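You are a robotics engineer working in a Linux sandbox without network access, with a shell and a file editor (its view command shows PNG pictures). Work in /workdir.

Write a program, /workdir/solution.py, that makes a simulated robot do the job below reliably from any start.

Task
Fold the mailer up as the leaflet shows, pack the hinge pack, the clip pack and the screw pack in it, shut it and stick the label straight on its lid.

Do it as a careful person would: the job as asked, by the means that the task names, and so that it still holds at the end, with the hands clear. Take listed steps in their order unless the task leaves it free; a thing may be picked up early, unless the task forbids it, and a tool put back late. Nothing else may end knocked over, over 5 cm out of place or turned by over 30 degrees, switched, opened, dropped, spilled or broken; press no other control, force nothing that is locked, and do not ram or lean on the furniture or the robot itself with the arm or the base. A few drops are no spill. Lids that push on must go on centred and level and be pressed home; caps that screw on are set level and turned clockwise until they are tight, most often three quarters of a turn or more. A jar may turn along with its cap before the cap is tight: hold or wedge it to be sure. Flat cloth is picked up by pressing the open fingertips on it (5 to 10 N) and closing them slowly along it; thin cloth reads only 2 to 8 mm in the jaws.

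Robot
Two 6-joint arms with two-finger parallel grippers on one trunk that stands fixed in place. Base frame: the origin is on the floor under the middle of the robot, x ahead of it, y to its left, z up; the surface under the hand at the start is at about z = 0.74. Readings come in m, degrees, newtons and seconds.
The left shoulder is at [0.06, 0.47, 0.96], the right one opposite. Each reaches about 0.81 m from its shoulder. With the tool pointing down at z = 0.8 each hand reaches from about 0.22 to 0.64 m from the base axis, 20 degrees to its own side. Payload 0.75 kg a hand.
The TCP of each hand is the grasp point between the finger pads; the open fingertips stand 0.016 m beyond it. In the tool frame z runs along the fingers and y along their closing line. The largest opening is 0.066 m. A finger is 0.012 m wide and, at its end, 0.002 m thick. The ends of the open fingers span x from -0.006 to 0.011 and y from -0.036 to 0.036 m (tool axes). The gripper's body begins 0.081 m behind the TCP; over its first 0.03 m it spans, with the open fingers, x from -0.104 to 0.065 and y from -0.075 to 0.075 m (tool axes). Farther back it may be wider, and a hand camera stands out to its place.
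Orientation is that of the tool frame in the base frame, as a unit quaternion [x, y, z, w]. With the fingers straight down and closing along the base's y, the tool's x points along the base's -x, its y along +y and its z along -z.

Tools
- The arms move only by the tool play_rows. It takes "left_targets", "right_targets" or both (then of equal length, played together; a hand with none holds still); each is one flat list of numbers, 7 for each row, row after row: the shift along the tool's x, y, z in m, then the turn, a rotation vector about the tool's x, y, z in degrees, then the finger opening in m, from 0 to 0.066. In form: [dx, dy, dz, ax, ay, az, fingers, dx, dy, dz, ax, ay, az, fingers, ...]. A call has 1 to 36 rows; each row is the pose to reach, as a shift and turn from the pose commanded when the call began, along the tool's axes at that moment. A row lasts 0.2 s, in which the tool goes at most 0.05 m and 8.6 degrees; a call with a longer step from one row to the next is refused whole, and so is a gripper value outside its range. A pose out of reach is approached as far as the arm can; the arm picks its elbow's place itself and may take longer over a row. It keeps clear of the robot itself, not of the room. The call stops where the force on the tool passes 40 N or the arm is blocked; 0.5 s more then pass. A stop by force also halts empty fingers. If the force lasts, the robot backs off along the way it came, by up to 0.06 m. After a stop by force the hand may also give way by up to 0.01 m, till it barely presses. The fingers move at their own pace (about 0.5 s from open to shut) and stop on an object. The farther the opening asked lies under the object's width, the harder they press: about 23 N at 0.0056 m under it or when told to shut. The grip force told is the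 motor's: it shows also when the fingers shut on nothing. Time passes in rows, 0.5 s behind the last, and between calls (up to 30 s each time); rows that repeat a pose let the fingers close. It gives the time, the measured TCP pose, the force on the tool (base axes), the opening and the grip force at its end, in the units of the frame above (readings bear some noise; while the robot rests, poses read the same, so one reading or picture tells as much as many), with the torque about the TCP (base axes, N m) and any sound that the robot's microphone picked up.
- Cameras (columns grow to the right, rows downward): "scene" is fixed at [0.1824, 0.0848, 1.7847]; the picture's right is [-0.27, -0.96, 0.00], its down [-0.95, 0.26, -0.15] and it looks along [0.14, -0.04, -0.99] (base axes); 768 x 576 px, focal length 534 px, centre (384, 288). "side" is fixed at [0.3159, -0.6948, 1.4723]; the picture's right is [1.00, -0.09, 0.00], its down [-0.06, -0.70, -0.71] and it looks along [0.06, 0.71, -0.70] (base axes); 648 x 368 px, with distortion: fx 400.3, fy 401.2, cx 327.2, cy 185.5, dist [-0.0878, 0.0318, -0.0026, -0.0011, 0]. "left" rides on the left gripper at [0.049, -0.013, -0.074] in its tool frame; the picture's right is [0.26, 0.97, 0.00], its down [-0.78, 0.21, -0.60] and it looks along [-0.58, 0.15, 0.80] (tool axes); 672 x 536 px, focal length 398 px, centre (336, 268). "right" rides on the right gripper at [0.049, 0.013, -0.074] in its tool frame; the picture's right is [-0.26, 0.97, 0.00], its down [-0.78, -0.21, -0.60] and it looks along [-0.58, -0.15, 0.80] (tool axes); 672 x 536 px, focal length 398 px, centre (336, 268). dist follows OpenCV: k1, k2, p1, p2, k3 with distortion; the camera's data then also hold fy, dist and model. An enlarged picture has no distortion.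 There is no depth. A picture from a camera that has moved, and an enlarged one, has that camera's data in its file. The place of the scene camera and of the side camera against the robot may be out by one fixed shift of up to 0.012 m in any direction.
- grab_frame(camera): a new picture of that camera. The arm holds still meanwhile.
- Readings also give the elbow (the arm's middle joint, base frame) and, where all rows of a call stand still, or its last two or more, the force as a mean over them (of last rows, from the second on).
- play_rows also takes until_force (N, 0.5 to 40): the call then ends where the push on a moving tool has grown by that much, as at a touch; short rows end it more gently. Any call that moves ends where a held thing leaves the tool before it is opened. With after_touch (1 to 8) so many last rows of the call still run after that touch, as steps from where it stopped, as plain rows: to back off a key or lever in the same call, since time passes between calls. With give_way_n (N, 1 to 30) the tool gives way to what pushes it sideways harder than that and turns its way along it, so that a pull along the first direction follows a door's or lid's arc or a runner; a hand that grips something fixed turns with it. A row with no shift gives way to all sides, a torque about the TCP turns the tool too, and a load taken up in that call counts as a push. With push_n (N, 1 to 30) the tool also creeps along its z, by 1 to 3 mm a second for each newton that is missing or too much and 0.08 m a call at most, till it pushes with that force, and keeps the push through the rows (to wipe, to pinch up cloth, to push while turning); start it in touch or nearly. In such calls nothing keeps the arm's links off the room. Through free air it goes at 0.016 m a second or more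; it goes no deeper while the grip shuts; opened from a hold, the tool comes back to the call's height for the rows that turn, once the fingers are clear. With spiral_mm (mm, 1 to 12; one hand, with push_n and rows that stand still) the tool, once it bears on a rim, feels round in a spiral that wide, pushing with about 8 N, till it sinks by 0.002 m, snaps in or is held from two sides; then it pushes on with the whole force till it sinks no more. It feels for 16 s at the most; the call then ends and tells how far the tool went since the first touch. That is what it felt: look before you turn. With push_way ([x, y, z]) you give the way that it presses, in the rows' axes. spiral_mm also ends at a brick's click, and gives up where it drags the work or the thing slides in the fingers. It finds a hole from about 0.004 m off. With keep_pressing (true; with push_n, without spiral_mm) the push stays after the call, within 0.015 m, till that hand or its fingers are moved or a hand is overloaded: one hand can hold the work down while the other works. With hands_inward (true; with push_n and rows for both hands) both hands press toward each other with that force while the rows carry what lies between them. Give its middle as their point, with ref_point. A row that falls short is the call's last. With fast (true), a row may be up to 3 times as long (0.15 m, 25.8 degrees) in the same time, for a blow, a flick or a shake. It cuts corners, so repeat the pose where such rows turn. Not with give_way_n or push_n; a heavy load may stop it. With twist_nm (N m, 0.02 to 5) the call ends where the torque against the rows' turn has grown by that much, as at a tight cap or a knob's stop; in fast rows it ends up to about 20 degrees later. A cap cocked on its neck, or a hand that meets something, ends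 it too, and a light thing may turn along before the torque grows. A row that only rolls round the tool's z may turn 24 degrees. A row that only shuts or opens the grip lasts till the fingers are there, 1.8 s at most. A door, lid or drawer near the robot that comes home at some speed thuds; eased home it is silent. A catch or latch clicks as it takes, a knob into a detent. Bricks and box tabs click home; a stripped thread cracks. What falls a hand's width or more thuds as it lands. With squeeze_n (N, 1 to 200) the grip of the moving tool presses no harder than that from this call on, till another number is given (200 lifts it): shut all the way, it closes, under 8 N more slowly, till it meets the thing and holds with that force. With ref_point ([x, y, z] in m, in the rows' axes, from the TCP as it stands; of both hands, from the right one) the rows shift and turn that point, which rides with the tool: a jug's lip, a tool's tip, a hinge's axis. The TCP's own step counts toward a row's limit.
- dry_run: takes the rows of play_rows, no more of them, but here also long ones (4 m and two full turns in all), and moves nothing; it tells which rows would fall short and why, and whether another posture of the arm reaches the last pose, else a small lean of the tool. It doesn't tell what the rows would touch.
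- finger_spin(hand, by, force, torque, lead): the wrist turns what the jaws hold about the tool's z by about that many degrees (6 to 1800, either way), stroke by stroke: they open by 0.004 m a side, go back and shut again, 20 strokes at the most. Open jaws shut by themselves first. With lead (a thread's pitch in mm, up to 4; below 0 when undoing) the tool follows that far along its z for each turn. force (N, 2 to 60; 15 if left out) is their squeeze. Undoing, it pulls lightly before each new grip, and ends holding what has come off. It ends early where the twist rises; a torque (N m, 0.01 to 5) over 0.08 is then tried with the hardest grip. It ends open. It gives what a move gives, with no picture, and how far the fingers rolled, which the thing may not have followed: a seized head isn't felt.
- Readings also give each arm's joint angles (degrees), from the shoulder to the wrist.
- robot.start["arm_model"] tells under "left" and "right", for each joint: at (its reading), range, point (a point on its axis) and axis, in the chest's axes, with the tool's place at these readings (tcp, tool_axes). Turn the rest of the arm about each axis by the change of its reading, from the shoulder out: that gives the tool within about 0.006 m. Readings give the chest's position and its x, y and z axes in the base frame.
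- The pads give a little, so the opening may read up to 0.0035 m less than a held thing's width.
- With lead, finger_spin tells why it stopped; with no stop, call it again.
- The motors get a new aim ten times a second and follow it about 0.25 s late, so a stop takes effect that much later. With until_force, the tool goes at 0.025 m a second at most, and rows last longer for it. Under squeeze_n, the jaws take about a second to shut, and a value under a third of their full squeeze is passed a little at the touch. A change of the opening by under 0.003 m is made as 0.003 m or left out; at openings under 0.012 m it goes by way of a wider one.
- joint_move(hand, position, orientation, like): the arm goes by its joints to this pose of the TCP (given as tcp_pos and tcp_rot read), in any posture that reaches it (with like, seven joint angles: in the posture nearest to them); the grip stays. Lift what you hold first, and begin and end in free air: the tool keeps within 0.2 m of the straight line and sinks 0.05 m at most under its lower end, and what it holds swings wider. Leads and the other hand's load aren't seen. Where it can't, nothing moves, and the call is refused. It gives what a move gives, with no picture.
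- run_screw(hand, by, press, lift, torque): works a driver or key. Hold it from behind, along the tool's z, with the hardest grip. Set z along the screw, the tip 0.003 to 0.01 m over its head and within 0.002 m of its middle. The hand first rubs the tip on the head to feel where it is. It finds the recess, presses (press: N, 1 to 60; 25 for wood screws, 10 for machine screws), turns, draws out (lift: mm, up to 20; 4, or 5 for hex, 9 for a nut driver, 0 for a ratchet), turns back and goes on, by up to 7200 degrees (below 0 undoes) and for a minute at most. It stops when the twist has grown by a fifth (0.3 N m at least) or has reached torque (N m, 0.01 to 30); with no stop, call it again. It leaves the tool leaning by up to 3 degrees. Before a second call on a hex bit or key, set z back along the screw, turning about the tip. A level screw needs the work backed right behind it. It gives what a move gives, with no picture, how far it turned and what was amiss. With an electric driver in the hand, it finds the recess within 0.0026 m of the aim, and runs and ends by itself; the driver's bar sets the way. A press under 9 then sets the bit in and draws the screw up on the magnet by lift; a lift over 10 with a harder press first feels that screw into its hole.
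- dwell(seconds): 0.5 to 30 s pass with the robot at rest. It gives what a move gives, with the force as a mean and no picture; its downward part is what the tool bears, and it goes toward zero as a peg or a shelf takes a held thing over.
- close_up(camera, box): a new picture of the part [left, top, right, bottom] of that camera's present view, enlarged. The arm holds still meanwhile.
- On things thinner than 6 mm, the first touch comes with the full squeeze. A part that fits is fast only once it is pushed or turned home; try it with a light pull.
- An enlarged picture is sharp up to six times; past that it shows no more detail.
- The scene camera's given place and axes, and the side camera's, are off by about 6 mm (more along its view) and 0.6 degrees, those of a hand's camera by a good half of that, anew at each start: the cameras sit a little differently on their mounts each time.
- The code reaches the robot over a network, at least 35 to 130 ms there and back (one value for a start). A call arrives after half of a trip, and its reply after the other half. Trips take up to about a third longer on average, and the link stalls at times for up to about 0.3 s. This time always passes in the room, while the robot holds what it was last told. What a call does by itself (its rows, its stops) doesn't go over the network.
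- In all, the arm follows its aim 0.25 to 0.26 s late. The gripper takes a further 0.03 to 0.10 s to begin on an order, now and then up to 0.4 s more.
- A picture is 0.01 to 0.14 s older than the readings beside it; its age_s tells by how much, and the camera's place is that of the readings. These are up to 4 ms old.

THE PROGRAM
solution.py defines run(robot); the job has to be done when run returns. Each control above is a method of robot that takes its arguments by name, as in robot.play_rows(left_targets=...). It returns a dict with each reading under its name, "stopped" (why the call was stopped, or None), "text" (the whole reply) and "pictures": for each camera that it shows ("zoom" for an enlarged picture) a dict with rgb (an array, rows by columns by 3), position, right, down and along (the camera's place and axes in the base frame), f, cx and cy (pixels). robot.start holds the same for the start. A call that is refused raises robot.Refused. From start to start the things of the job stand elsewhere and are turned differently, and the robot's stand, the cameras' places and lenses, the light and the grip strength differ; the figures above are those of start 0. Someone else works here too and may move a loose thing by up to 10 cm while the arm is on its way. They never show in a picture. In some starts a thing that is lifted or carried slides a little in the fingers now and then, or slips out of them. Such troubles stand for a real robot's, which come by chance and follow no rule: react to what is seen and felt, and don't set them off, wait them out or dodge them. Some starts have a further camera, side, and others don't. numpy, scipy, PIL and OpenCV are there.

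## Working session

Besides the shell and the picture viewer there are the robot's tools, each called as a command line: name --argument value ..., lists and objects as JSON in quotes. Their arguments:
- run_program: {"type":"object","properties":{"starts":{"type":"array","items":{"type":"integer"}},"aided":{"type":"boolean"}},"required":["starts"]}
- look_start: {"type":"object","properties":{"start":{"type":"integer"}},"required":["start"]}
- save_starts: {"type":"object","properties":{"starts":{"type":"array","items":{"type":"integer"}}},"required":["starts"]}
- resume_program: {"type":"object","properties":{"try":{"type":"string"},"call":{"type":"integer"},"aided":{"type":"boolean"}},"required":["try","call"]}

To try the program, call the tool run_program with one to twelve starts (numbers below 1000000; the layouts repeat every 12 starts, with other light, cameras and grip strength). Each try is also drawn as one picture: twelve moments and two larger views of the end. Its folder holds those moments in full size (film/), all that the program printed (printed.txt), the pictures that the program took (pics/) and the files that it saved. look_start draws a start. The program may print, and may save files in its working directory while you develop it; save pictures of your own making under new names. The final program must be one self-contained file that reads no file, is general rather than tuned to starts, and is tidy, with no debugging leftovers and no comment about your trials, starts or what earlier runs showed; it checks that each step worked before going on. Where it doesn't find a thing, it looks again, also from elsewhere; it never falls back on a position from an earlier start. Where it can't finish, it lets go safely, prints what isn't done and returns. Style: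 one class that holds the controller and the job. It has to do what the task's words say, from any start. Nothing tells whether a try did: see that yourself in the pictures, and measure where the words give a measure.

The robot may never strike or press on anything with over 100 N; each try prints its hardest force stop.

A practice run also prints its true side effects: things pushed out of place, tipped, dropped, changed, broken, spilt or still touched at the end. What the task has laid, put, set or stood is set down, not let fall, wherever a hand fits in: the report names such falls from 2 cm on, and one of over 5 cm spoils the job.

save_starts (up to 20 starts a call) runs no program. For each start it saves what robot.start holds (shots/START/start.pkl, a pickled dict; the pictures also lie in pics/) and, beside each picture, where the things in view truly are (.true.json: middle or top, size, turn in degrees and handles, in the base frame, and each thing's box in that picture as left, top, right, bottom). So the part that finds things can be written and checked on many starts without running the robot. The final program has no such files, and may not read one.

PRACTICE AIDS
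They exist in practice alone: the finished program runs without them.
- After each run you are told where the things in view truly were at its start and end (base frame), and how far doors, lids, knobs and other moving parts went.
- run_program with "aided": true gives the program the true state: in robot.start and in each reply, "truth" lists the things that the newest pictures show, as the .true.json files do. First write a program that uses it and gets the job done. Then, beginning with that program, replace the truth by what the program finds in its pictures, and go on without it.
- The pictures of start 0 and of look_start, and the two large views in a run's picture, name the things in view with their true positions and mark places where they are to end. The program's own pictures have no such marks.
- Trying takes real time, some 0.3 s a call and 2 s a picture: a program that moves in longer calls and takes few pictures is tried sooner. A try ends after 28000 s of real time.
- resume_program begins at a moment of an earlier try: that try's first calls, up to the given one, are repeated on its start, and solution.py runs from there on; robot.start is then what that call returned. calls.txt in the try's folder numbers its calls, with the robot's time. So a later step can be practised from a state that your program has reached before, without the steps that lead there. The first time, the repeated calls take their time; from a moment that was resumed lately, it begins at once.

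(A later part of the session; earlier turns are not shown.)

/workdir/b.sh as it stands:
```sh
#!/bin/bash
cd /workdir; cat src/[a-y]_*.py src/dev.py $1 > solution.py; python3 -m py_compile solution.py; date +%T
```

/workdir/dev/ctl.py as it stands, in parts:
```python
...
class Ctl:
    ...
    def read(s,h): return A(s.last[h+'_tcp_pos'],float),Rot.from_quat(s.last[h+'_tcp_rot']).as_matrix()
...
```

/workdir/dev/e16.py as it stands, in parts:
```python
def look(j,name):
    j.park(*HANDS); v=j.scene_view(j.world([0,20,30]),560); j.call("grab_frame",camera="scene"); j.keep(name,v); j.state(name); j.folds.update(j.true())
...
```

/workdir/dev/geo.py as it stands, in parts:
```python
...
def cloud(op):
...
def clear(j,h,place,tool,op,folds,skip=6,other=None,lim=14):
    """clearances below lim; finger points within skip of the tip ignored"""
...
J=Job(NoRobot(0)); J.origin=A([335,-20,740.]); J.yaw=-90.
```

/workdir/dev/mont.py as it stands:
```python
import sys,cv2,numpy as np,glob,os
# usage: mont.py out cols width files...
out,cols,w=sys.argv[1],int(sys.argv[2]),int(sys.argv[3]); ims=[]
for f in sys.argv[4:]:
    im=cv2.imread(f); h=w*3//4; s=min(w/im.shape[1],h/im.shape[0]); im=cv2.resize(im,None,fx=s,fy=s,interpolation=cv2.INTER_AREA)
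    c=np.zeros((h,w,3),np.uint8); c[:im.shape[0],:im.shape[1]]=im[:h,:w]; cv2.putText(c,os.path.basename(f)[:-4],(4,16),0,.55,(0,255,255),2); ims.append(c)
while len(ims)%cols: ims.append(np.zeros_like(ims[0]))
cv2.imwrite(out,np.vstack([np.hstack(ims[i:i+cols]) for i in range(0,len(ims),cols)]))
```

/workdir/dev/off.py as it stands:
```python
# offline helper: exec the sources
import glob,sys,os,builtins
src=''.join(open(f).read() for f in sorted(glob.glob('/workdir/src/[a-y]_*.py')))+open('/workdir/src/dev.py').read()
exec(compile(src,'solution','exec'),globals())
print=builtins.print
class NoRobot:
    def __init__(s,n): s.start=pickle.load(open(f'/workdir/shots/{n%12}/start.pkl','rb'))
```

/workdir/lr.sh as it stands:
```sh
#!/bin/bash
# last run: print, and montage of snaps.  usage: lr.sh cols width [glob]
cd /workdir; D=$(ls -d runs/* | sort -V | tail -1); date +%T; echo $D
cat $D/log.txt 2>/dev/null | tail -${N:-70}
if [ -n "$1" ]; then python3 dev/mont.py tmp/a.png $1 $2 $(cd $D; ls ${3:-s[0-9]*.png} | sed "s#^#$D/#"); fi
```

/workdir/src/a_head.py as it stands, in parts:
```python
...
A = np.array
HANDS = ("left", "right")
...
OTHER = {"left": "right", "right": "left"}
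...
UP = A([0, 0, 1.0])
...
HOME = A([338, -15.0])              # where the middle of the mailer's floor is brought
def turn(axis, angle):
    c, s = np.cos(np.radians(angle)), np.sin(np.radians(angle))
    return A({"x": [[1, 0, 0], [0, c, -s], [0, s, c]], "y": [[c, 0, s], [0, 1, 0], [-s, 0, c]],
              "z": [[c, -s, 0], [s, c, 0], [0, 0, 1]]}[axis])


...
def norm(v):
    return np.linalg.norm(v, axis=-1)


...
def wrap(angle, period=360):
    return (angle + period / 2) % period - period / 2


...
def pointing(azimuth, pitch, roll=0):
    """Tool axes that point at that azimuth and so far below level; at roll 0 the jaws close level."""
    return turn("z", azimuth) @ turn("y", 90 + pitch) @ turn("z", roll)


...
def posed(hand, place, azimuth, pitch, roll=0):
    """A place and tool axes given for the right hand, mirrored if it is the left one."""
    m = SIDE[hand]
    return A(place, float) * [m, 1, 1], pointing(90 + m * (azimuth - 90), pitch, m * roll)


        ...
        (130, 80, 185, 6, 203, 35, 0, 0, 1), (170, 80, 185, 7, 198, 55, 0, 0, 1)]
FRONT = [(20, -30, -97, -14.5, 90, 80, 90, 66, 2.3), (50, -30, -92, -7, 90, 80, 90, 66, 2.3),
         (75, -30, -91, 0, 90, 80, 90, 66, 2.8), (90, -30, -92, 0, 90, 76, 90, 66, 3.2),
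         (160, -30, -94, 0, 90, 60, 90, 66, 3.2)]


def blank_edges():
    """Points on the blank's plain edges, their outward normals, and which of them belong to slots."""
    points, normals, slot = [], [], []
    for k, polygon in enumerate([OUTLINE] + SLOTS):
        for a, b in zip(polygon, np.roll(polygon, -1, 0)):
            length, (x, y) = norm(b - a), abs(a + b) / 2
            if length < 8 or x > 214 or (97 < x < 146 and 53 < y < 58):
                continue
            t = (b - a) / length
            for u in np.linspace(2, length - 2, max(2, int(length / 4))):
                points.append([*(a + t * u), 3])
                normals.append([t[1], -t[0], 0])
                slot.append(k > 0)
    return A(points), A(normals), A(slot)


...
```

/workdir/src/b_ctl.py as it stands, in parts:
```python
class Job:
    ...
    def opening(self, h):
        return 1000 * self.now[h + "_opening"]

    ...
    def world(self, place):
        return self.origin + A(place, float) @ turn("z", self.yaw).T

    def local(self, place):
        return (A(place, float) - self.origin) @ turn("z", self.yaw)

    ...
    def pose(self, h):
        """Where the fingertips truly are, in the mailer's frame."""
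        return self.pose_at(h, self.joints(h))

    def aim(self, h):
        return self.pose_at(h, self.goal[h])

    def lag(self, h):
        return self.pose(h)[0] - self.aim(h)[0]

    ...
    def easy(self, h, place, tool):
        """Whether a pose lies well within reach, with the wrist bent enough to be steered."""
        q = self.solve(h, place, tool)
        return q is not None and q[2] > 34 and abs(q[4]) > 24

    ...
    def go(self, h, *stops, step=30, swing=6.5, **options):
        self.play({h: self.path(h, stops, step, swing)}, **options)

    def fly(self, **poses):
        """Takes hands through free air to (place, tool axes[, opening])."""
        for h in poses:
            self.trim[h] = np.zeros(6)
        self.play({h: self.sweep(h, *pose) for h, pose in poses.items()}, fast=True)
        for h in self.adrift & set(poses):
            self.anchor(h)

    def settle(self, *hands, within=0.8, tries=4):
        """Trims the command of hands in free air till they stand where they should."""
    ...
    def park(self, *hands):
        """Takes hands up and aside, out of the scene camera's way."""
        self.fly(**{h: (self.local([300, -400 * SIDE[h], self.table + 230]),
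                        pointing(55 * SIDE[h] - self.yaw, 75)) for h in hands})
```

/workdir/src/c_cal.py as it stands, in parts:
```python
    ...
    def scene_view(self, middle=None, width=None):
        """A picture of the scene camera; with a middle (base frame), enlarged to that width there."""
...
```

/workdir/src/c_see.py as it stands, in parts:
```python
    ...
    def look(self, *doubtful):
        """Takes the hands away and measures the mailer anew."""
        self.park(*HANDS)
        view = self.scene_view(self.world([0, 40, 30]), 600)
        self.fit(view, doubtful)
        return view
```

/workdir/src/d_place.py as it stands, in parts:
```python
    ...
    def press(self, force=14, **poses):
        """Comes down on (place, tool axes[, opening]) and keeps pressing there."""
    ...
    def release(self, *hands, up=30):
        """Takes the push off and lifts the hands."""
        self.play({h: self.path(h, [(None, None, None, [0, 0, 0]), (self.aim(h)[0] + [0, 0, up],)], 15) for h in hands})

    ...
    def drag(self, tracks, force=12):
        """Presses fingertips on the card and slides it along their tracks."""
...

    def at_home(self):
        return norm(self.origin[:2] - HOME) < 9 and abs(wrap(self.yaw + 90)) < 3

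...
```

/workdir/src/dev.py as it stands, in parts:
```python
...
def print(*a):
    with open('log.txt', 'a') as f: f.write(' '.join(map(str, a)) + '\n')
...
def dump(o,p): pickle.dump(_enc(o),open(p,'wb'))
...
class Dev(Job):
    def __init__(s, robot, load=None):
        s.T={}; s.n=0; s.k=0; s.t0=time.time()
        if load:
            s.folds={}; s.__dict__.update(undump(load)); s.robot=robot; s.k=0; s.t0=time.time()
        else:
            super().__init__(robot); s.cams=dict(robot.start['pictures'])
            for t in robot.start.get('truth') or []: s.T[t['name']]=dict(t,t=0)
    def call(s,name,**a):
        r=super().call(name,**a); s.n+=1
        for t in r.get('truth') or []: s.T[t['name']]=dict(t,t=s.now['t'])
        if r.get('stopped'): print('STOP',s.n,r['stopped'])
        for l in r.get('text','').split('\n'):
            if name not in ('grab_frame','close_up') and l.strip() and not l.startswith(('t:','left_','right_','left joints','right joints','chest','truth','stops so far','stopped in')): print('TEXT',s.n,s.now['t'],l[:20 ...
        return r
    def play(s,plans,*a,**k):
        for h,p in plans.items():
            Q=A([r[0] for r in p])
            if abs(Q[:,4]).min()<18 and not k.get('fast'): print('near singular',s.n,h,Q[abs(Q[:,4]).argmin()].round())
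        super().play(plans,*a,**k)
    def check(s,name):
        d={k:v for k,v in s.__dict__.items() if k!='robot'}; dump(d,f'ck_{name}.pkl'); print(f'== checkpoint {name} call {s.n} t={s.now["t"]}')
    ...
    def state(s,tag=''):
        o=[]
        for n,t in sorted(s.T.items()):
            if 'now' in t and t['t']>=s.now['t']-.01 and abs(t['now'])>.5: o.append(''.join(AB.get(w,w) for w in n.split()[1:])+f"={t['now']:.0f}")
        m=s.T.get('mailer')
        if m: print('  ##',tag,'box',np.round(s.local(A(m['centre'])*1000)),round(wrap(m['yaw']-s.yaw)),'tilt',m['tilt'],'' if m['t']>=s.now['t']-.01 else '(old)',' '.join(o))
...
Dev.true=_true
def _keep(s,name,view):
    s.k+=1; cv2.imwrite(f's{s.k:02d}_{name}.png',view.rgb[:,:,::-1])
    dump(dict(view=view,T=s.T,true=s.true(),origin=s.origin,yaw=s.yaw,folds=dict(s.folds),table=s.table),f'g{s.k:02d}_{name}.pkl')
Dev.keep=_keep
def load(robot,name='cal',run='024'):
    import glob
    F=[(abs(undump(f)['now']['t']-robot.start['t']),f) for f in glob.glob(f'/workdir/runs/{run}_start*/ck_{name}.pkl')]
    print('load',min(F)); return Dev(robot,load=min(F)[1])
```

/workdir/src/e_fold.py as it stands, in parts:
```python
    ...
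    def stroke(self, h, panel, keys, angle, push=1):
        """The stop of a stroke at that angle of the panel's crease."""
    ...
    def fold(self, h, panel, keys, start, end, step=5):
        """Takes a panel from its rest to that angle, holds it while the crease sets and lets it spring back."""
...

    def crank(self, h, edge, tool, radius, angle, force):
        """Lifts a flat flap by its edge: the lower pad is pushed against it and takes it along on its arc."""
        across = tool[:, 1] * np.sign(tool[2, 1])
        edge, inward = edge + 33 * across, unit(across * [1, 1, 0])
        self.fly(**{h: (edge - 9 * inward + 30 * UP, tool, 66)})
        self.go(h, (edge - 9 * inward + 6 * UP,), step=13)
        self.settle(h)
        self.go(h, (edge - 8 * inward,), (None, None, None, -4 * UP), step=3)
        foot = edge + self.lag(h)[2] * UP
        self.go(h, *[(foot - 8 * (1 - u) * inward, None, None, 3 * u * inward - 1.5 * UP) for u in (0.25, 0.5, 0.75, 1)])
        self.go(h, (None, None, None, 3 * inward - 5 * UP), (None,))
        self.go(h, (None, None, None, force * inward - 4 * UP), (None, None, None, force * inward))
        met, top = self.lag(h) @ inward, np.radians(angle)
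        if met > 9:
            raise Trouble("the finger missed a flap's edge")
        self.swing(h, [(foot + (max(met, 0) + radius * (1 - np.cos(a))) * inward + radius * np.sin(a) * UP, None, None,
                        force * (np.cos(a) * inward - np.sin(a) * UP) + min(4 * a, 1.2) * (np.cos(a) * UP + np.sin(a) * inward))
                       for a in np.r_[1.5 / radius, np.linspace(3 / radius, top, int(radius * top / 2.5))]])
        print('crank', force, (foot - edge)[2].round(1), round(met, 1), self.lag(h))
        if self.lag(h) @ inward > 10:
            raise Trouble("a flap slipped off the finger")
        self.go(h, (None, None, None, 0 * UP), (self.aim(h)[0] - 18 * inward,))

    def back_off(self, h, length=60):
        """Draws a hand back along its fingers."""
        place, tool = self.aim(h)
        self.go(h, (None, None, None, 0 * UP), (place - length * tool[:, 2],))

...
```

```bash
cd /workdir && python3 - <<'E'
p='src/a_head.py'; s=open(p).read()
s=s.replace("-30, -97","0, -97").replace("-30, -92","0, -92").replace("-30, -91","0, -91").replace("-30, -94","0, -94")
open(p,'w').write(s)
p='src/d_place.py'; s=open(p).read()
s=s.replace('''    def at_home(self):''','''    def bring(self, reach):
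        """Slides the mailer by its floor till it lies square before the robot, that far ahead."""
        shift, angle = self.local([reach, HOME[1], self.table]), wrap(-90 - self.yaw)
        tracks = {}
        for h in HANDS:
            place, tool = posed(h, (62, -18, 3), 155, 68, 0)
            tracks[h] = A([u * shift + turn("z", u * angle) @ place for u in (0, 0.5, 1)]), tool
        self.drag(tracks)
        self.origin, self.yaw = self.world(shift), -90.0

    def at_home(self):''')
open(p,'w').write(s)
p='src/e_fold.py'; s=open(p).read()
s+='''
    def raise_front(self, angle, attempt=0):
        """Lifts the front wall by its edge if it lies flat, and pushes it over so that it is left standing."""
        self.press(22, right=(A([84, 17, 3.0]), pointing(180, 45, 90)))
        if self.folds["front"] < 15:
            self.crank("left", *posed("left", (0, -109, 0), 90, 82, 90), 55, 45, 6.5 + attempt)
            self.folds["front"] = 22
            self.ang('cranked')
        start = max(24, self.folds["front"] - 7)
        place, tool = self.stroke("left", "front", FRONT, start)[:2]
        self.fly(left=(place + [0, -13, 45], tool, 66))
        self.go("left", (place + [0, -13, 0],), step=15)
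        self.settle("left")
        self.go("left", (place,), step=5)
        self.fold("left", "front", FRONT, start, angle)
        self.go("left", (self.aim("left")[0] + [0, -5, 50],))
        self.release("right", up=10)
        self.back_off("right", 80)
'''
open(p,'w').write(s)
p='src/dev.py'; s=open(p).read()
i=s.index('def look(j,name)')
s=s[:i]+'''def look(j,name,*doubt):
    j.park(*HANDS); v=j.scene_view(j.world([0,40,30]),600); j.call("grab_frame",camera="scene"); j.keep(name,v,doubt)
    q=j.fit(v,doubt); j.state(name); T=j.true()
    print('     fit',round(q,3),j.origin[:2].round(1),round(j.yaw,1),' '.join(f"{nm(k)}={a:.0f}"+(f"({T[k]:.0f})" if k in T else '') for k,a in j.folds.items() if abs(a)>2 or abs(T.get(k,0))>2))
def nm(k): return k if isinstance(k,str) else k[0].replace(' ear','E')+'LR'[k[1]>0]
'''
s=s.replace("def _keep(s,name,view):","def _keep(s,name,view,doubt=()):").replace("dump(dict(view=view,","dump(dict(doubt=doubt,view=view,")
open(p,'w').write(s)
E
cat > tmp/s1.py <<'E'
exec(open('/workdir/dev/geo.py').read())
F={'back':84,('wing',-1):13}
G={**F,'front':90,**{(k,m):90 for k in('front ear','back ear','outer','top','inner') for m in(-1,1)}}
for ox in (300,335,380,430):
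  J.origin=A([ox,-15,740.])
  for roll in (0,180):
   for f in (F,G):
    P={h:posed(h,(62,-18,3),155,68,roll) for h in HANDS}
    for h in HANDS:
      o,q=clear(J,h,*P[h],0,f,other=(*P[OTHER[h]],0),lim=20); print(ox,roll,h,o,None if q is None else q.round())
E
python3 tmp/s1.py
```

```text
300 0 left {'lid': (17.2, 'rail'), 'wingL': (11.5, 'rail'), 'stand': (8.8, 'rail'), 'hand': (-13.4, 'd405')} [ 62.  33. 109.   4.  16.  -7.]
300 0 right {'lid': (17.2, 'rail'), 'wingR': (14.2, 'rail'), 'stand': (8.8, 'rail'), 'hand': (-13.4, 'd405'), 'sing': (13, '')} [ 60.  30. 115.   9.  13. -14.]
300 0 left {'front': (-1.4, 'f-60'), 'lid': (17.2, 'rail'), 'frontEL': (-1.4, 'f+54'), 'backEL': (14.6, 'f+51'), 'wingL': (11.5, 'rail'), 'outerL': (-1.5, 'f+51'), 'topL': (-0.9, 'f-66'), 'innerL': (-1.3, 'f-63'), 'stand': (8.8, 'rail'), 'hand': (-13.4, 'd405')} [ 62.  33. 109.   4.  16.  -7.]
300 0 right {'front': (-1.4, 'f+60'), 'lid': (17.2, 'rail'), 'frontER': (-1.4, 'f-54'), 'backER': (14.6, 'f-51'), 'wingR': (14.2, 'rail'), 'outerR': (-1.5, 'f-51'), 'topR': (-0.9, 'f+66'), 'innerR': (-1.3, 'f+63'), 'stand': (8.8, 'rail'), 'hand': (-13.4, 'd405'), 'sing': (13, '')} [ 60.  30. 115.   9.  13. -14.]
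300 180 left {'wingL': (13.8, 'rail'), 'stand': (1.8, 'rail'), 'joint': (2.3, 5)} [ 62.  33. 110.   4.  16. 173.]
300 180 right {'wingR': (19.4, 'rail'), 'stand': (1.8, 'rail'), 'sing': (12, '')} [ 60.  30. 116.  10.  12. 166.]
300 180 left {'front': (-1.5, 'f+54'), 'frontEL': (-1.5, 'f-39'), 'backEL': (14.4, 'f-51'), 'wingL': (13.8, 'rail'), 'outerL': (-1.4, 'f+57'), 'topL': (-1.4, 'f-60'), 'innerL': (-1.4, 'f-33'), 'stand': (1.8, 'rail'), 'joint': (2.3, 5)} [ 62.  33. 110.   4.  16. 173.]
300 180 right {'front': (-1.5, 'f-54'), 'frontER': (-1.5, 'f+39'), 'backER': (14.4, 'f+51'), 'wingR': (19.4, 'rail'), 'outerR': (-1.4, 'f-57'), 'topR': (-1.4, 'f+60'), 'innerR': (-1.4, 'f+33'), 'stand': (1.8, 'rail'), 'sing': (12, '')} [ 60.  30. 116.  10.  12. 166.]
335 0 left {'lid': (17.2, 'rail'), 'wingL': (11.5, 'rail'), 'hand': (-13.4, 'd405')} [ 58.  35. 105.   9.  19. -15.]
335 0 right {'lid': (17.2, 'rail'), 'wingR': (14.2, 'rail'), 'hand': (-13.4, 'd405')} [ 55.  32. 111.  14.  16. -22.]
335 0 left {'front': (-1.4, 'f-60'), 'lid': (17.2, 'rail'), 'frontEL': (-1.4, 'f+54'), 'backEL': (14.6, 'f+51'), 'wingL': (11.5, 'rail'), 'outerL': (-1.5, 'f+51'), 'topL': (-0.9, 'f-66'), 'innerL': (-1.3, 'f-63'), 'hand': (-13.4, 'd405')} [ 58.  35. 105.   9.  19. -15.]
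335 0 right {'front': (-1.4, 'f+60'), 'lid': (17.2, 'rail'), 'frontER': (-1.4, 'f-54'), 'backER': (14.6, 'f-51'), 'wingR': (14.2, 'rail'), 'outerR': (-1.5, 'f-51'), 'topR': (-0.9, 'f+66'), 'innerR': (-1.3, 'f+63'), 'hand': (-13.4, 'd405')} [ 55.  32. 111.  14.  16. -22.]
335 180 left {'wingL': (13.8, 'rail')} [ 57.  35. 105.   9.  18. 165.]
335 180 right {'wingR': (19.4, 'rail')} [ 55.  32. 112.  14.  15. 157.]
335 180 left {'front': (-1.5, 'f+54'), 'frontEL': (-1.5, 'f-39'), 'backEL': (14.4, 'f-51'), 'wingL': (13.8, 'rail'), 'outerL': (-1.4, 'f+57'), 'topL': (-1.4, 'f-60'), 'innerL': (-1.4, 'f-33')} [ 57.  35. 105.   9.  18. 165.]
335 180 right {'front': (-1.5, 'f-54'), 'frontER': (-1.5, 'f+39'), 'backER': (14.4, 'f+51'), 'wingR': (19.4, 'rail'), 'outerR': (-1.4, 'f-57'), 'topR': (-1.4, 'f+60'), 'innerR': (-1.4, 'f+33')} [ 55.  32. 112.  14.  15. 157.]
380 0 left {'lid': (17.2, 'rail'), 'wingL': (11.5, 'rail'), 'hand': (-13.4, 'd405')} [ 53.  38.  98.  12.  23. -22.]
380 0 right {'lid': (17.2, 'rail'), 'wingR': (14.2, 'rail'), 'hand': (-13.4, 'd405')} [ 50.  35. 104.  16.  20. -29.]
380 0 left {'front': (-1.4, 'f-60'), 'lid': (17.2, 'rail'), 'frontEL': (-1.4, 'f+54'), 'backEL': (14.6, 'f+51'), 'wingL': (11.5, 'rail'), 'outerL': (-1.5, 'f+51'), 'topL': (-0.9, 'f-66'), 'innerL': (-1.3, 'f-63'), 'hand': (-13.4, 'd405')} [ 53.  38.  98.  12.  23. -22.]
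380 0 right {'front': (-1.4, 'f+60'), 'lid': (17.2, 'rail'), 'frontER': (-1.4, 'f-54'), 'backER': (14.6, 'f-51'), 'wingR': (14.2, 'rail'), 'outerR': (-1.5, 'f-51'), 'topR': (-0.9, 'f+66'), 'innerR': (-1.3, 'f+63'), 'hand': (-13.4, 'd405')} [ 50.  35. 104.  16.  20. -29.]
380 180 left {'wingL': (13.8, 'rail')} [ 53.  38.  98.  12.  23. 157.]
380 180 right {'wingR': (19.4, 'rail')} [ 50.  35. 105.  17.  20. 150.]
380 180 left {'front': (-1.5, 'f+54'), 'frontEL': (-1.5, 'f-39'), 'backEL': (14.4, 'f-51'), 'wingL': (13.8, 'rail'), 'outerL': (-1.4, 'f+57'), 'topL': (-1.4, 'f-60'), 'innerL': (-1.4, 'f-33')} [ 53.  38.  98.  12.  23. 157.]
380 180 right {'front': (-1.5, 'f-54'), 'frontER': (-1.5, 'f+39'), 'backER': (14.4, 'f+51'), 'wingR': (19.4, 'rail'), 'outerR': (-1.4, 'f-57'), 'topR': (-1.4, 'f+60'), 'innerR': (-1.4, 'f+33')} [ 50.  35. 105.  17.  20. 150.]
430 0 left {'lid': (17.2, 'rail'), 'wingL': (11.5, 'rail'), 'hand': (-13.4, 'd405')} [ 48.  43.  88.  13.  29. -28.]
430 0 right {'lid': (17.2, 'rail'), 'wingR': (14.2, 'rail'), 'hand': (-13.4, 'd405')} [ 45.  40.  95.  17.  26. -34.]
430 0 left {'front': (-1.4, 'f-60'), 'lid': (17.2, 'rail'), 'frontEL': (-1.4, 'f+54'), 'backEL': (14.6, 'f+51'), 'wingL': (11.5, 'rail'), 'outerL': (-1.5, 'f+51'), 'topL': (-0.9, 'f-66'), 'innerL': (-1.3, 'f-63'), 'hand': (-13.4, 'd405')} [ 48.  43.  88.  13.  29. -28.]
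430 0 right {'front': (-1.4, 'f+60'), 'lid': (17.2, 'rail'), 'frontER': (-1.4, 'f-54'), 'backER': (14.6, 'f-51'), 'wingR': (14.2, 'rail'), 'outerR': (-1.5, 'f-51'), 'topR': (-0.9, 'f+66'), 'innerR': (-1.3, 'f+63'), 'hand': (-13.4, 'd405')} [ 45.  40.  95.  17.  26. -34.]
430 180 left {'wingL': (13.8, 'rail')} [ 48.  42.  89.  14.  28. 152.]
430 180 right {'wingR': (19.4, 'rail')} [ 45.  39.  95.  17.  25. 146.]
430 180 left {'front': (-1.5, 'f+54'), 'frontEL': (-1.5, 'f-39'), 'backEL': (14.4, 'f-51'), 'wingL': (13.8, 'rail'), 'outerL': (-1.4, 'f+57'), 'topL': (-1.4, 'f-60'), 'innerL': (-1.4, 'f-33')} [ 48.  42.  89.  14.  28. 152.]
430 180 right {'front': (-1.5, 'f-54'), 'frontER': (-1.5, 'f+39'), 'backER': (14.4, 'f+51'), 'wingR': (19.4, 'rail'), 'outerR': (-1.4, 'f-57'), 'topR': (-1.4, 'f+60'), 'innerR': (-1.4, 'f+33')} [ 45.  39.  95.  17.  25. 146.]Traceback (most recent call last):
  File "<stdin>", line 39, in <module>
ValueError: substring not found
```

```bash
cd /workdir && python3 - <<'E'
p='src/dev.py'; s=open(p).read()
s+='''def look(j,name,*doubt):
    j.park(*HANDS); v=j.scene_view(j.world([0,40,30]),600); j.call("grab_frame",camera="scene"); j.keep(name,v,doubt)
    q=j.fit(v,doubt); j.state(name); T=j.true()
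    print('     fit',round(q,3),j.origin[:2].round(1),round(j.yaw,1),' '.join(f"{nm(k)}={a:.0f}"+(f"({T[k]:.0f})" if k in T else '') for k,a in j.folds.items() if abs(a)>2 or abs(T.get(k,0))>2))
def nm(k): return k if isinstance(k,str) else k[0].replace(' ear','E')+'LR'[k[1]>0]
'''
s=s.replace("def _keep(s,name,view):","def _keep(s,name,view,doubt=()):").replace("dump(dict(view=view,","dump(dict(doubt=doubt,view=view,")
open(p,'w').write(s)
p='src/d_place.py'; s=open(p).read()
s=s.replace("posed(h, (62, -18, 3), 155, 68, 0)","posed(h, (145, -20, 3), 160, 85, 0)")
open(p,'w').write(s)
E
cat > tmp/s1.py <<'E'
exec(open('/workdir/dev/geo.py').read())
F={'back':84,('wing',-1):13}
for ox in (300,335,380,430):
    J.origin=A([ox,-15,740.])
    P={h:posed(h,(145,-20,3),160,85,0) for h in HANDS}
    for h in HANDS:
      o,q=clear(J,h,*P[h],0,F,other=(*P[OTHER[h]],0),lim=20); print(ox,h,o,None if q is None else q.round())
J.origin=A([380,-15,740.])
print(clear(J,'right',A([84,17,3.]),pointing(180,45,90),0,{**F,'front':150},lim=20))
E
python3 tmp/s1.py
cat > dev/e17.py <<'E'
def main(robot):
    j=load(robot,'back','043'); look(j,'start','back')
    j.bring(380); look(j,'brought')
    j.check('brought')
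    j.raise_front(135); look(j,'front','front')
    j.raise_front(min(155,135*88/j.folds['front'])); look(j,'front','front')
    j.check('front')
E
./b.sh dev/e17.py
```

```text
300 left {'wingL': (10.7, 'rail'), 'stand': (19.5, 'rail')} [ 57.  29. 112.   2.  34. -15.]
300 right {'wingR': (12.6, 'rail'), 'stand': (19.5, 'rail')} [ 54.  27. 118.   3.  31. -18.]
335 left {'wingL': (10.7, 'rail')} [ 52.  32. 107.   3.  37. -20.]
335 right {'wingR': (12.6, 'rail')} [ 50.  29. 112.   3.  34. -23.]
380 left {'wingL': (10.7, 'rail')} [ 48.  36.  99.   3.  41. -24.]
380 right {'wingR': (12.6, 'rail')} [ 45.  33. 105.   3.  38. -28.]
430 left {'wingL': (10.7, 'rail')} [ 43.  41.  89.   3.  46. -29.]
430 right {'wingR': (12.6, 'rail')} [ 40.  38.  95.   4.  43. -32.]
({'front': (11.5, 'f+30'), 'back': (19.6, 'f+54'), 'lid': (17.3, 'rail'), 'frontER': (11.3, 'f-45'), 'backER': (10.0, 'f-72'), 'wingR': (10.3, 'rail'), 'table': (14.8, 'rail')}, array([ 32.81,  40.68, 106.7 ,  84.38,  36.67, -40.65]))
07:57:37
```

resume_program --try "043_start4" --call 231 --aided true

```text
start 4: the program ran to its end; ended at 352 s after 32 calls; force stops 0; side effects: pk mailer is still touched; pk mailer front is still touched; picture: runs/044_start4/film.png
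truly, at the start (base frame, m): mailer middle [0.445, 0.052, 0.741], turned 132.0 degrees; hinge pack middle [0.326, 0.297, 0.748], turned 48.0 degrees; mailer inside top [0.442, 0.049, 0.743], turned 132.0 degrees; clip pack middle [0.466, 0.257, 0.748], turned -32.0 degrees; screw pack middle [0.52, 0.369, 0.748], turned -151.0 degrees; label middle [0.499, -0.4, 0.815], turned -89.0 degrees; mailer right inner wall middle [0.32, 0.191, 0.741], turned to 0.0 degrees (shut 90.0, open 0.0); mailer right wall top middle [0.34, 0.169, 0.741], turned to 0.0 degrees (shut 90.0, open 0.0); mailer lid middle [0.324, -0.056, 0.741], turned to -0.0 degrees (shut 90.0, open 0.0); mailer right outer wall middle [0.361, 0.146, 0.741], turned to -0.0 degrees (shut 90.0, open 0.0); mailer back wall middle [0.384, -0.002, 0.741], turned to -0.0 degrees (shut 90.0, open 0.0); mailer right front ear middle [0.425, 0.194, 0.741], turned to -0.0 degrees (shut 90.0, open 0.0); mailer left lid wing middle [0.395, -0.136, 0.741], turned to 0.0 degrees (shut 90.0, open 0.0); mailer tuck flap middle [0.268, -0.107, 0.741], turned to -0.0 degrees (shut 90.0, open 0.0); mailer left back ear middle [0.464, -0.09, 0.741], turned to 0.0 degrees (shut 90.0, open 0.0); mailer right lid wing middle [0.252, 0.023, 0.741], turned to 0.0 degrees (shut 90.0, open 0.0)
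truly, at the end (base frame, m): mailer middle [0.389, -0.012, 0.741], turned -95.0 degrees; hinge pack middle [0.326, 0.297, 0.748], turned 48.0 degrees; mailer inside top [0.393, -0.012, 0.743], turned -95.0 degrees; clip pack middle [0.466, 0.257, 0.748], turned -32.0 degrees; screw pack middle [0.52, 0.369, 0.748], turned -151.0 degrees; label middle [0.499, -0.4, 0.815], turned -89.0 degrees; mailer front wall middle [0.308, -0.005, 0.742], turned to 0.0 degrees (shut 90.0, open 0.0); mailer right outer wall middle [0.379, -0.137, 0.742], turned to 0.0 degrees (shut 90.0, open 0.0); mailer right back ear middle [0.439, -0.135, 0.767], turned to -1.2 degrees (shut 90.0, open 0.0); mailer right wall top middle [0.376, -0.168, 0.742], turned to 0.1 degrees (shut 90.0, open 0.0); mailer right inner wall middle [0.374, -0.198, 0.742], turned to 0.0 degrees (shut 90.0, open 0.0); mailer right front ear middle [0.3, -0.123, 0.742], turned to 0.6 degrees (shut 90.0, open 0.0); mailer back wall middle [0.449, -0.017, 0.769], turned to 77.7 degrees (shut 90.0, open 0.0); mailer right lid wing middle [0.456, -0.124, 0.848], turned to 0.1 degrees (shut 90.0, open 0.0); mailer left front ear middle [0.319, 0.113, 0.742], turned to 0.0 degrees (shut 90.0, open 0.0); mailer left outer wall middle [0.399, 0.114, 0.742], turned to 0.0 degrees (shut 90.0, open 0.0)
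truly, parts that move: mailer right inner wall turns from 90 (shut) to 0 (open) degrees: 0 at the start, 0 to 0 on the way, 0 at the end; mailer right wall top turns from 90 (shut) to 0 (open) degrees: 0 at the start, -0.1 to 0.1 on the way, 0.1 at the end; mailer lid turns from 90 (shut) to 0 (open) degrees: -0 at the start, -0 to 11.9 on the way, 0.8 at the end; mailer right outer wall turns from 90 (shut) to 0 (open) degrees: -0 at the start, -0 to 0.7 on the way, 0 at the end; mailer back wall turns from 90 (shut) to 0 (open) degrees: -0 at the start, -0 to 90.2 on the way, 77.7 at the end; mailer right front ear turns from 90 (shut) to 0 (open) degrees: -0 at the start, -0 to 0.6 on the way, 0.6 at the end; mailer left lid wing turns from 90 (shut) to 0 (open) degrees: 0 at the start, 0 to 31.6 on the way, 12.7 at the end; mailer tuck flap turns from 90 (shut) to 0 (open) degrees: -0 at the start, -0 to 0.1 on the way, 0.1 at the end
```

```bash
cd /workdir && ./lr.sh 2 500
```

```text
08:00:59
runs/044_start4
load (0.20000000000004547, '/workdir/runs/043_start4/ck_back.pkl')
  ## start box [-4.  1.  1.] 1 tilt 0  Llidwing=13 Rbe=-1 Rfe=1
     fit 0.995 [342.3 -10.4] -92.5 front=-3 back=82 tuck=5 frontER=3(1) wingL=17(13) wingR=3(0)
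  ## brought box [-5.  3.  2.] 0 tilt 0  Llidwing=13 Rbe=-1 Rfe=1
     fit 0.995 [378. -16.] -90.5 front=3 back=78 tuck=4 wingL=18(13) wingR=3(0)
== checkpoint brought call 246 t=332.3
Traceback (most recent call last):
  File "solution.py", line 986, in run
    try: main(robot)
         ~~~~^^^^^^^
  File "solution.py", line 1019, in main
    j.raise_front(135); look(j,'front','front')
    ~~~~~~~~~~~~~^^^^^
  File "solution.py", line 910, in raise_front
    self.crank("left", *posed("left", (0, -109, 0), 90, 82, 90), 55, 45, 6.5 + attempt)
    ~~~~~~~~~~^^^^^^^^^^^^^^^^^^^^^^^^^^^^^^^^^^^^^^^^^^^^^^^^^^^^^^^^^^^^^^^^^^^^^^^^^
  File "solution.py", line 866, in crank
    raise Trouble("the finger missed a flap's edge")
<run_path>.Trouble: the finger missed a flap's edge
```

View /workdir/runs/044_start4/film.png

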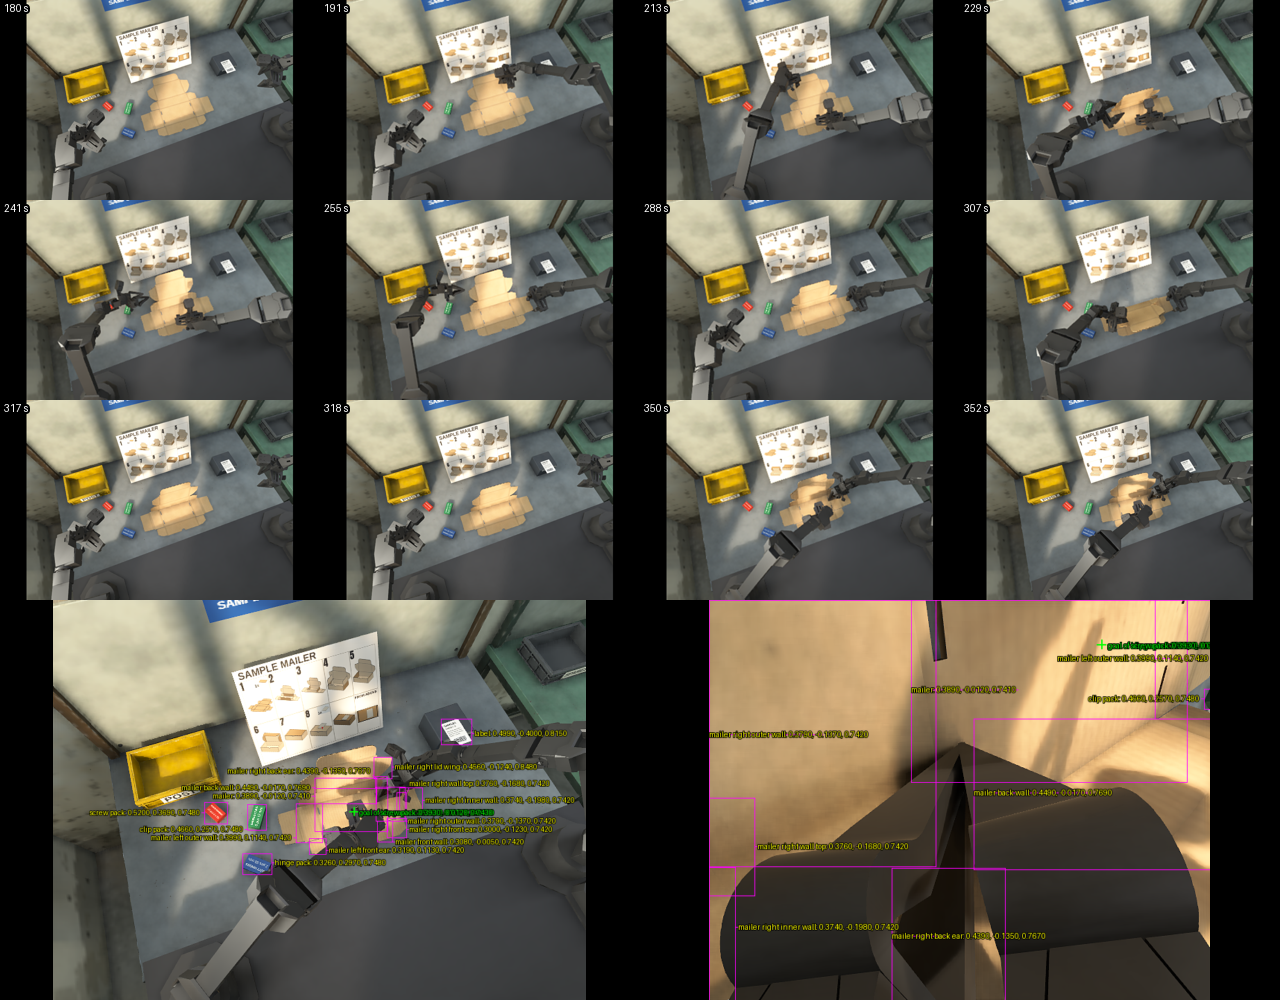

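```bash
cd /workdir && cat > tmp/s2.py <<'E'
exec(open('/workdir/dev/geo.py').read())
import itertools
def apr(t):
    z=t[:,2]; az=np.degrees(np.arctan2(z[1],z[0]))%360; p=np.degrees(np.arcsin(-z[2])); r=pointing(az,p).T@t
    return round(az),round(p),round(np.degrees(np.arctan2(r[1,0],r[0,0])))
for p in (80,76,60): print(p,apr(turn('y',18)@pointing(90,p,90)))
J.folds={'back':82,('wing',-1):13}
J.origin=A([380,-15,740.])
h,o='left','right'
for xc,xk in ((-25,-25),(-35,-35),(-45,-25)):
    res=[]
    K=A(FRONT,float); K[:,1]=xk
    for k in K: k[4:7]=apr(turn('y',18)@pointing(*k[4:7]))
    S=[J.stroke(h,'front',K,a)[:3] for a in (22,75,110,150)]
    for e in ((xc,-118,0),(xc,-93,39)):
        e,t=posed(h,e,90,82,90); S.append((e+33*t[:,1]*np.sign(t[2,1]),t,66))
    for s,a in zip(S,(22,75,110,150,0,45)):
        c,q=clear(J,h,*s,{**J.folds,'front':a},lim=20); print(c,q.round())
    trees=[cKDTree(cloud(66)[0][::2]@s[1].T+s[0]) for s in S]
    for x,y,az,pitch,roll in itertools.product((60,70,80,90),(15,20,25,30),(160,170,180),(40,45,50,55),(0,-45,45,90,-90)):
        p,t=posed(o,(x,y,3),az,pitch,roll)
        if not J.easy(o,p,t): continue
        P=cloud(0)[0][::2]@t.T+p
        g=[round(T.query(P)[0].min()) for T in trees]
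        if min(g)<26: continue
        c,q=clear(J,o,p,t,0,{**J.folds,'front':150},skip=0,lim=20)
        m=min([(99,)]+[(v[0],k,v[1]) for k,v in c.items()])
        res.append((x+xc,xc,x,y,az,pitch,roll,g,m))
    res.sort(key=lambda r:-min(r[-1][0],10)+.07*r[0])
    for r in res[:6]: print(r)
E
time python3 tmp/s2.py
```

```text
80 (150, 69, 152)
76 (141, 67, 143)
60 (118, 55, 123)
{'front': (-1.3, 'f+21')} [ 64.  44.  84.  -3.  31. 158.]
{'front': (-0.4, 'f+6')} [ 60.  43.  78.  -0.  38. 153.]
{'front': (3.2, 'f+6')} [ 61.  42.  80. -14.  33. 164.]
{'front': (3.8, 'f+6')} [ 63.  45.  81. 145. -30.   4.]
{} [ 68.  54.  62.  -8.  62. 162.]
{'front': (3.2, 'f+6')} [ 66.  52.  57.  -8.  68. 158.]
(55, -25, 80, 25, 170, 45, 90, [65, 52, 50, 45, 40, 50], (10.6, 'frontER', 'f-51'))
(55, -25, 80, 25, 170, 50, 90, [58, 46, 43, 36, 36, 41], (9.7, 'wingR', 'd405'))
(65, -25, 90, 15, 180, 45, 90, [77, 60, 60, 56, 55, 49], (10.2, 'frontER', 'f-39'))
(65, -25, 90, 20, 180, 50, 90, [75, 53, 51, 46, 51, 50], (10.3, 'backER', 'f-66'))
(65, -25, 90, 25, 170, 45, 90, [74, 60, 59, 54, 47, 54], (12.9, 'wingR', 'rail'))
(65, -25, 90, 25, 170, 50, 90, [67, 53, 50, 45, 42, 48], (11.1, 'wingR', 'rail'))
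{'front': (-1.3, 'f+21')} [ 65.  46.  81.  -3.  33. 159.]
{'front': (-0.4, 'f+6')} [ 61.  44.  75.  -1.  39. 153.]
{'front': (3.2, 'f+6')} [ 62.  44.  77. -14.  35. 164.]
{'front': (3.8, 'f+6')} [ 63.  46.  78. 146. -31.   3.]
{} [ 68.  56.  57.  -8.  64. 162.]
{'front': (3.2, 'f+6')} [ 66.  55.  52.  -8.  70. 159.]
(45, -35, 80, 25, 170, 45, 90, [57, 45, 43, 36, 35, 41], (10.6, 'frontER', 'f-51'))
(45, -35, 80, 25, 170, 50, 90, [50, 40, 36, 28, 32, 31], (9.7, 'wingR', 'd405'))
(55, -35, 90, 15, 180, 45, 90, [69, 51, 51, 46, 47, 46], (10.2, 'frontER', 'f-39'))
(55, -35, 90, 20, 180, 50, 90, [69, 45, 43, 37, 44, 44], (10.3, 'backER', 'f-66'))
(55, -35, 90, 25, 170, 45, 90, [65, 52, 50, 45, 40, 50], (12.9, 'wingR', 'rail'))
(55, -35, 90, 25, 170, 50, 90, [58, 46, 43, 36, 36, 41], (11.1, 'wingR', 'rail'))
{'front': (-1.3, 'f+21')} [ 64.  44.  84.  -3.  31. 158.]
{'front': (-0.4, 'f+6')} [ 60.  43.  78.  -0.  38. 153.]
{'front': (3.2, 'f+6')} [ 61.  42.  80. -14.  33. 164.]
{'front': (3.8, 'f+6')} [ 63.  45.  81. 145. -30.   4.]
{} [ 69.  58.  53.  -8.  66. 162.]
{'front': (3.2, 'f+6')} [ 67.  58.  47.  -8.  73. 159.]
(35, -45, 80, 25, 170, 45, 90, [65, 52, 50, 45, 31, 32], (10.6, 'frontER', 'f-51'))
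(45, -45, 90, 15, 180, 45, 90, [77, 60, 60, 56, 39, 44], (10.2, 'frontER', 'f-39'))
(45, -45, 90, 20, 180, 50, 90, [75, 53, 51, 46, 37, 34], (10.3, 'backER', 'f-66'))
(45, -45, 90, 25, 170, 45, 90, [74, 60, 59, 54, 35, 41], (12.9, 'wingR', 'rail'))
(45, -45, 90, 25, 170, 50, 90, [67, 53, 50, 45, 32, 31], (11.1, 'wingR', 'rail'))
(45, -45, 90, 30, 160, 45, 90, [63, 58, 56, 51, 28, 36], (10.8, 'frontER', 'f-57'))
real	0m27.713s
user	0m27.749s
sys	0m0.100s
```

```bash
cd /workdir && python3 - <<'E'
import re
p='src/a_head.py'; s=open(p).read()
i=s.index('FRONT = '); j=s.index('\n\n\ndef blank_edges')
s=s[:i]+'''FRONT = [(20, -25, -97, -14.5, 135, 76, 135, 66, 2.3), (50, -25, -92, -7, 135, 76, 135, 66, 2.3),
         (75, -25, -91, 0, 135, 76, 135, 66, 2.8), (90, -25, -92, 0, 125, 73, 126, 66, 3.2),
         (160, -25, -94, 0, 108, 60, 110, 66, 3.2)]'''+s[j:]
open(p,'w').write(s)
p='src/e_fold.py'; s=open(p).read()
s=s.replace("(A([84, 17, 3.0]), pointing(180, 45, 90))","(A([80, 24, 3.0]), pointing(170, 45, 90))").replace('posed("left", (0, -109, 0), 90, 82, 90)','posed("left", (-33, -109, 0), 90, 82, 90)')
open(p,'w').write(s)
E
cat > dev/e17.py <<'E'
def main(robot):
    j=load(robot,'brought','044')
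    for k in range(3):
        print(j.now['t'],j.angle('back wall'),j.T['mailer right back ear']['centre'],j.T['mailer right lid wing']['centre']); j.call('dwell',seconds=25)
    j.raise_front(135); look(j,'front','front')
    j.raise_front(min(155,135*88/j.folds['front'])); look(j,'front','front')
    j.check('front')
E
./b.sh dev/e17.py
```

```text
08:02:19
```

resume_program --try "044_start4" --call 246 --aided true

```text
start 4: the program ran to its end; ended at 431 s after 22 calls; force stops 0; side effects: pk mailer is still touched; pk mailer front is still touched; picture: runs/045_start4/film.png
truly, at the start (base frame, m): mailer middle [0.445, 0.052, 0.741], turned 132.0 degrees; hinge pack middle [0.326, 0.297, 0.748], turned 48.0 degrees; mailer inside top [0.442, 0.049, 0.743], turned 132.0 degrees; clip pack middle [0.466, 0.257, 0.748], turned -32.0 degrees; screw pack middle [0.52, 0.369, 0.748], turned -151.0 degrees; label middle [0.499, -0.4, 0.815], turned -89.0 degrees; mailer right inner wall middle [0.32, 0.191, 0.741], turned to 0.0 degrees (shut 90.0, open 0.0); mailer right wall top middle [0.34, 0.169, 0.741], turned to 0.0 degrees (shut 90.0, open 0.0); mailer lid middle [0.324, -0.056, 0.741], turned to -0.0 degrees (shut 90.0, open 0.0); mailer right outer wall middle [0.361, 0.146, 0.741], turned to -0.0 degrees (shut 90.0, open 0.0); mailer back wall middle [0.384, -0.002, 0.741], turned to -0.0 degrees (shut 90.0, open 0.0); mailer right front ear middle [0.425, 0.194, 0.741], turned to -0.0 degrees (shut 90.0, open 0.0); mailer left lid wing middle [0.395, -0.136, 0.741], turned to 0.0 degrees (shut 90.0, open 0.0); mailer tuck flap middle [0.268, -0.107, 0.741], turned to -0.0 degrees (shut 90.0, open 0.0); mailer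 left back ear middle [0.464, -0.09, 0.741], turned to 0.0 degrees (shut 90.0, open 0.0); mailer right lid wing middle [0.252, 0.023, 0.741], turned to 0.0 degrees (shut 90.0, open 0.0)
truly, at the end (base frame, m): mailer middle [0.412, -0.016, 0.741], turned -100.0 degrees; hinge pack middle [0.326, 0.297, 0.748], turned 48.0 degrees; mailer inside top [0.416, -0.016, 0.743], turned -100.0 degrees; clip pack middle [0.466, 0.257, 0.748], turned -32.0 degrees; screw pack middle [0.52, 0.369, 0.748], turned -151.0 degrees; label middle [0.499, -0.4, 0.815], turned -89.0 degrees; mailer right outer wall middle [0.389, -0.14, 0.742], turned to 0.1 degrees (shut 90.0, open 0.0); mailer front wall middle [0.335, -0.001, 0.754], turned to 26.3 degrees (shut 90.0, open 0.0); mailer right back ear middle [0.45, -0.143, 0.767], turned to -1.2 degrees (shut 90.0, open 0.0); mailer right wall top middle [0.384, -0.17, 0.742], turned to 0.1 degrees (shut 90.0, open 0.0); mailer right inner wall middle [0.378, -0.2, 0.742], turned to 0.0 degrees (shut 90.0, open 0.0); mailer right front ear middle [0.315, -0.118, 0.753], turned to 0.6 degrees (shut 90.0, open 0.0); mailer back wall middle [0.471, -0.027, 0.769], turned to 77.6 degrees (shut 90.0, open 0.0); mailer right lid wing middle [0.468, -0.135, 0.847], turned to 0.1 degrees (shut 90.0, open 0.0); mailer lid middle [0.488, -0.03, 0.847], turned to 0.7 degrees (shut 90.0, open 0.0); mailer left front ear middle [0.358, 0.115, 0.753], turned to 0.0 degrees (shut 90.0, open 0.0)
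truly, parts that move: mailer right inner wall turns from 90 (shut) to 0 (open) degrees: 0 at the start, 0 to 0 on the way, 0 at the end; mailer right wall top turns from 90 (shut) to 0 (open) degrees: 0 at the start, 0 to 0.1 on the way, 0.1 at the end; mailer lid turns from 90 (shut) to 0 (open) degrees: -0 at the start, -0 to 0.8 on the way, 0.7 at the end; mailer right outer wall turns from 90 (shut) to 0 (open) degrees: -0 at the start, -0 to 0.1 on the way, 0.1 at the end; mailer back wall turns from 90 (shut) to 0 (open) degrees: -0 at the start, -0 to 78.1 on the way, 77.6 at the end; mailer right front ear turns from 90 (shut) to 0 (open) degrees: -0 at the start, -0 to 0.6 on the way, 0.6 at the end; mailer left lid wing turns from 90 (shut) to 0 (open) degrees: 0 at the start, 0 to 12.7 on the way, 12.7 at the end; mailer tuck flap turns from 90 (shut) to 0 (open) degrees: -0 at the start, -0 to 0.1 on the way, 0.1 at the end
```

```bash
cd /workdir && ./lr.sh 2 500
```

```text
08:03:59
runs/045_start4
load (0.0999999999999659, '/workdir/runs/044_start4/ck_brought.pkl')
332.3 None [0.441, -0.129, 0.767] [0.457, -0.118, 0.848]
358.1 None [0.441, -0.129, 0.767] [0.457, -0.118, 0.848]
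383.7 None [0.441, -0.129, 0.767] [0.457, -0.118, 0.848]
crank 6.5 -0.5 1.5 [-15.89  15.12 -13.26]
Traceback (most recent call last):
  File "solution.py", line 986, in run
    try: main(robot)
         ~~~~^^^^^^^
  File "solution.py", line 1019, in main
    j.raise_front(135); look(j,'front','front')
    ~~~~~~~~~~~~~^^^^^
  File "solution.py", line 910, in raise_front
    self.crank("left", *posed("left", (-33, -109, 0), 90, 82, 90), 55, 45, 6.5 + attempt)
    ~~~~~~~~~~^^^^^^^^^^^^^^^^^^^^^^^^^^^^^^^^^^^^^^^^^^^^^^^^^^^^^^^^^^^^^^^^^^^^^^^^^^^
  File "solution.py", line 872, in crank
    raise Trouble("a flap slipped off the finger")
<run_path>.Trouble: a flap slipped off the finger
ls: cannot access 's[0-9]*.png': No such file or directory
Traceback (most recent call last):
  File "/workdir/dev/mont.py", line 8, in <module>
    cv2.imwrite(out,np.vstack([np.hstack(ims[i:i+cols]) for i in range(0,len(ims),cols)]))
                    ~~~~~~~~~^^^^^^^^^^^^^^^^^^^^^^^^^^^^^^^^^^^^^^^^^^^^^^^^^^^^^^^^^^^^
ValueError: need at least one array to concatenate
```

```bash
cd /workdir && python3 - <<'E'
p='src/dev.py'; s=open(p).read()
s=s.replace("        super().play(plans,*a,**k)\n","""        try: super().play(plans,*a,**k)
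        finally:
            if getattr(s,'trace',0) and not k.get('fast'):
                print(f"   {s.n} t={s.now['t']:.1f} "+' | '.join(f"{h[0]} p={s.pose(h)[0].round(1)} e={s.lag(h).round(1)} F={s.push[h].round(1)} op={s.opening(h):.0f}" for h in HANDS if h in plans or norm(s.push[h])>0))
""")
s=s.replace("s.robot=robot; s.k=0; s.t0=time.time()\n        else","s.robot=robot; s.k=0; s.trace=0; s.t0=time.time()\n        else")
open(p,'w').write(s)
p='src/e_fold.py'; s=open(p).read()
s=s.replace('''pointing(170, 45, 90)))
        if self.folds["front"] < 15:''','''pointing(170, 45, 90)))
        self.go("right", (None, None, None, A([-1, -4, -22])))
        if self.folds["front"] < 15:''')
s=s.replace("55, 45, 6.5 + attempt)","55, 45, 6 + attempt, A([1.5, 0, 0]))")
s=s.replace("def crank(self, h, edge, tool, radius, angle, force):","def crank(self, h, edge, tool, radius, angle, force, aside=0):")
s=s.replace("force * inward - 4 * UP), (None, None, None, force * inward))","force * inward + aside - 4 * UP), (None, None, None, force * inward + aside))")
s=s.replace("force * (np.cos(a) * inward - np.sin(a) * UP) + min(4 * a, 1.2) *","aside + force * (np.cos(a) * inward - np.sin(a) * UP) + min(4 * a, 1.2) *")
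open(p,'w').write(s)
E
cat > dev/e17.py <<'E'
def main(robot):
    j=load(robot,'brought','044'); j.trace=1
    j.raise_front(135); look(j,'front','front'); j.trace=0
    j.raise_front(min(155,135*88/j.folds['front'])); look(j,'front','front')
    j.check('front')
E
./b.sh dev/e17.py
```

```text
08:04:25
```

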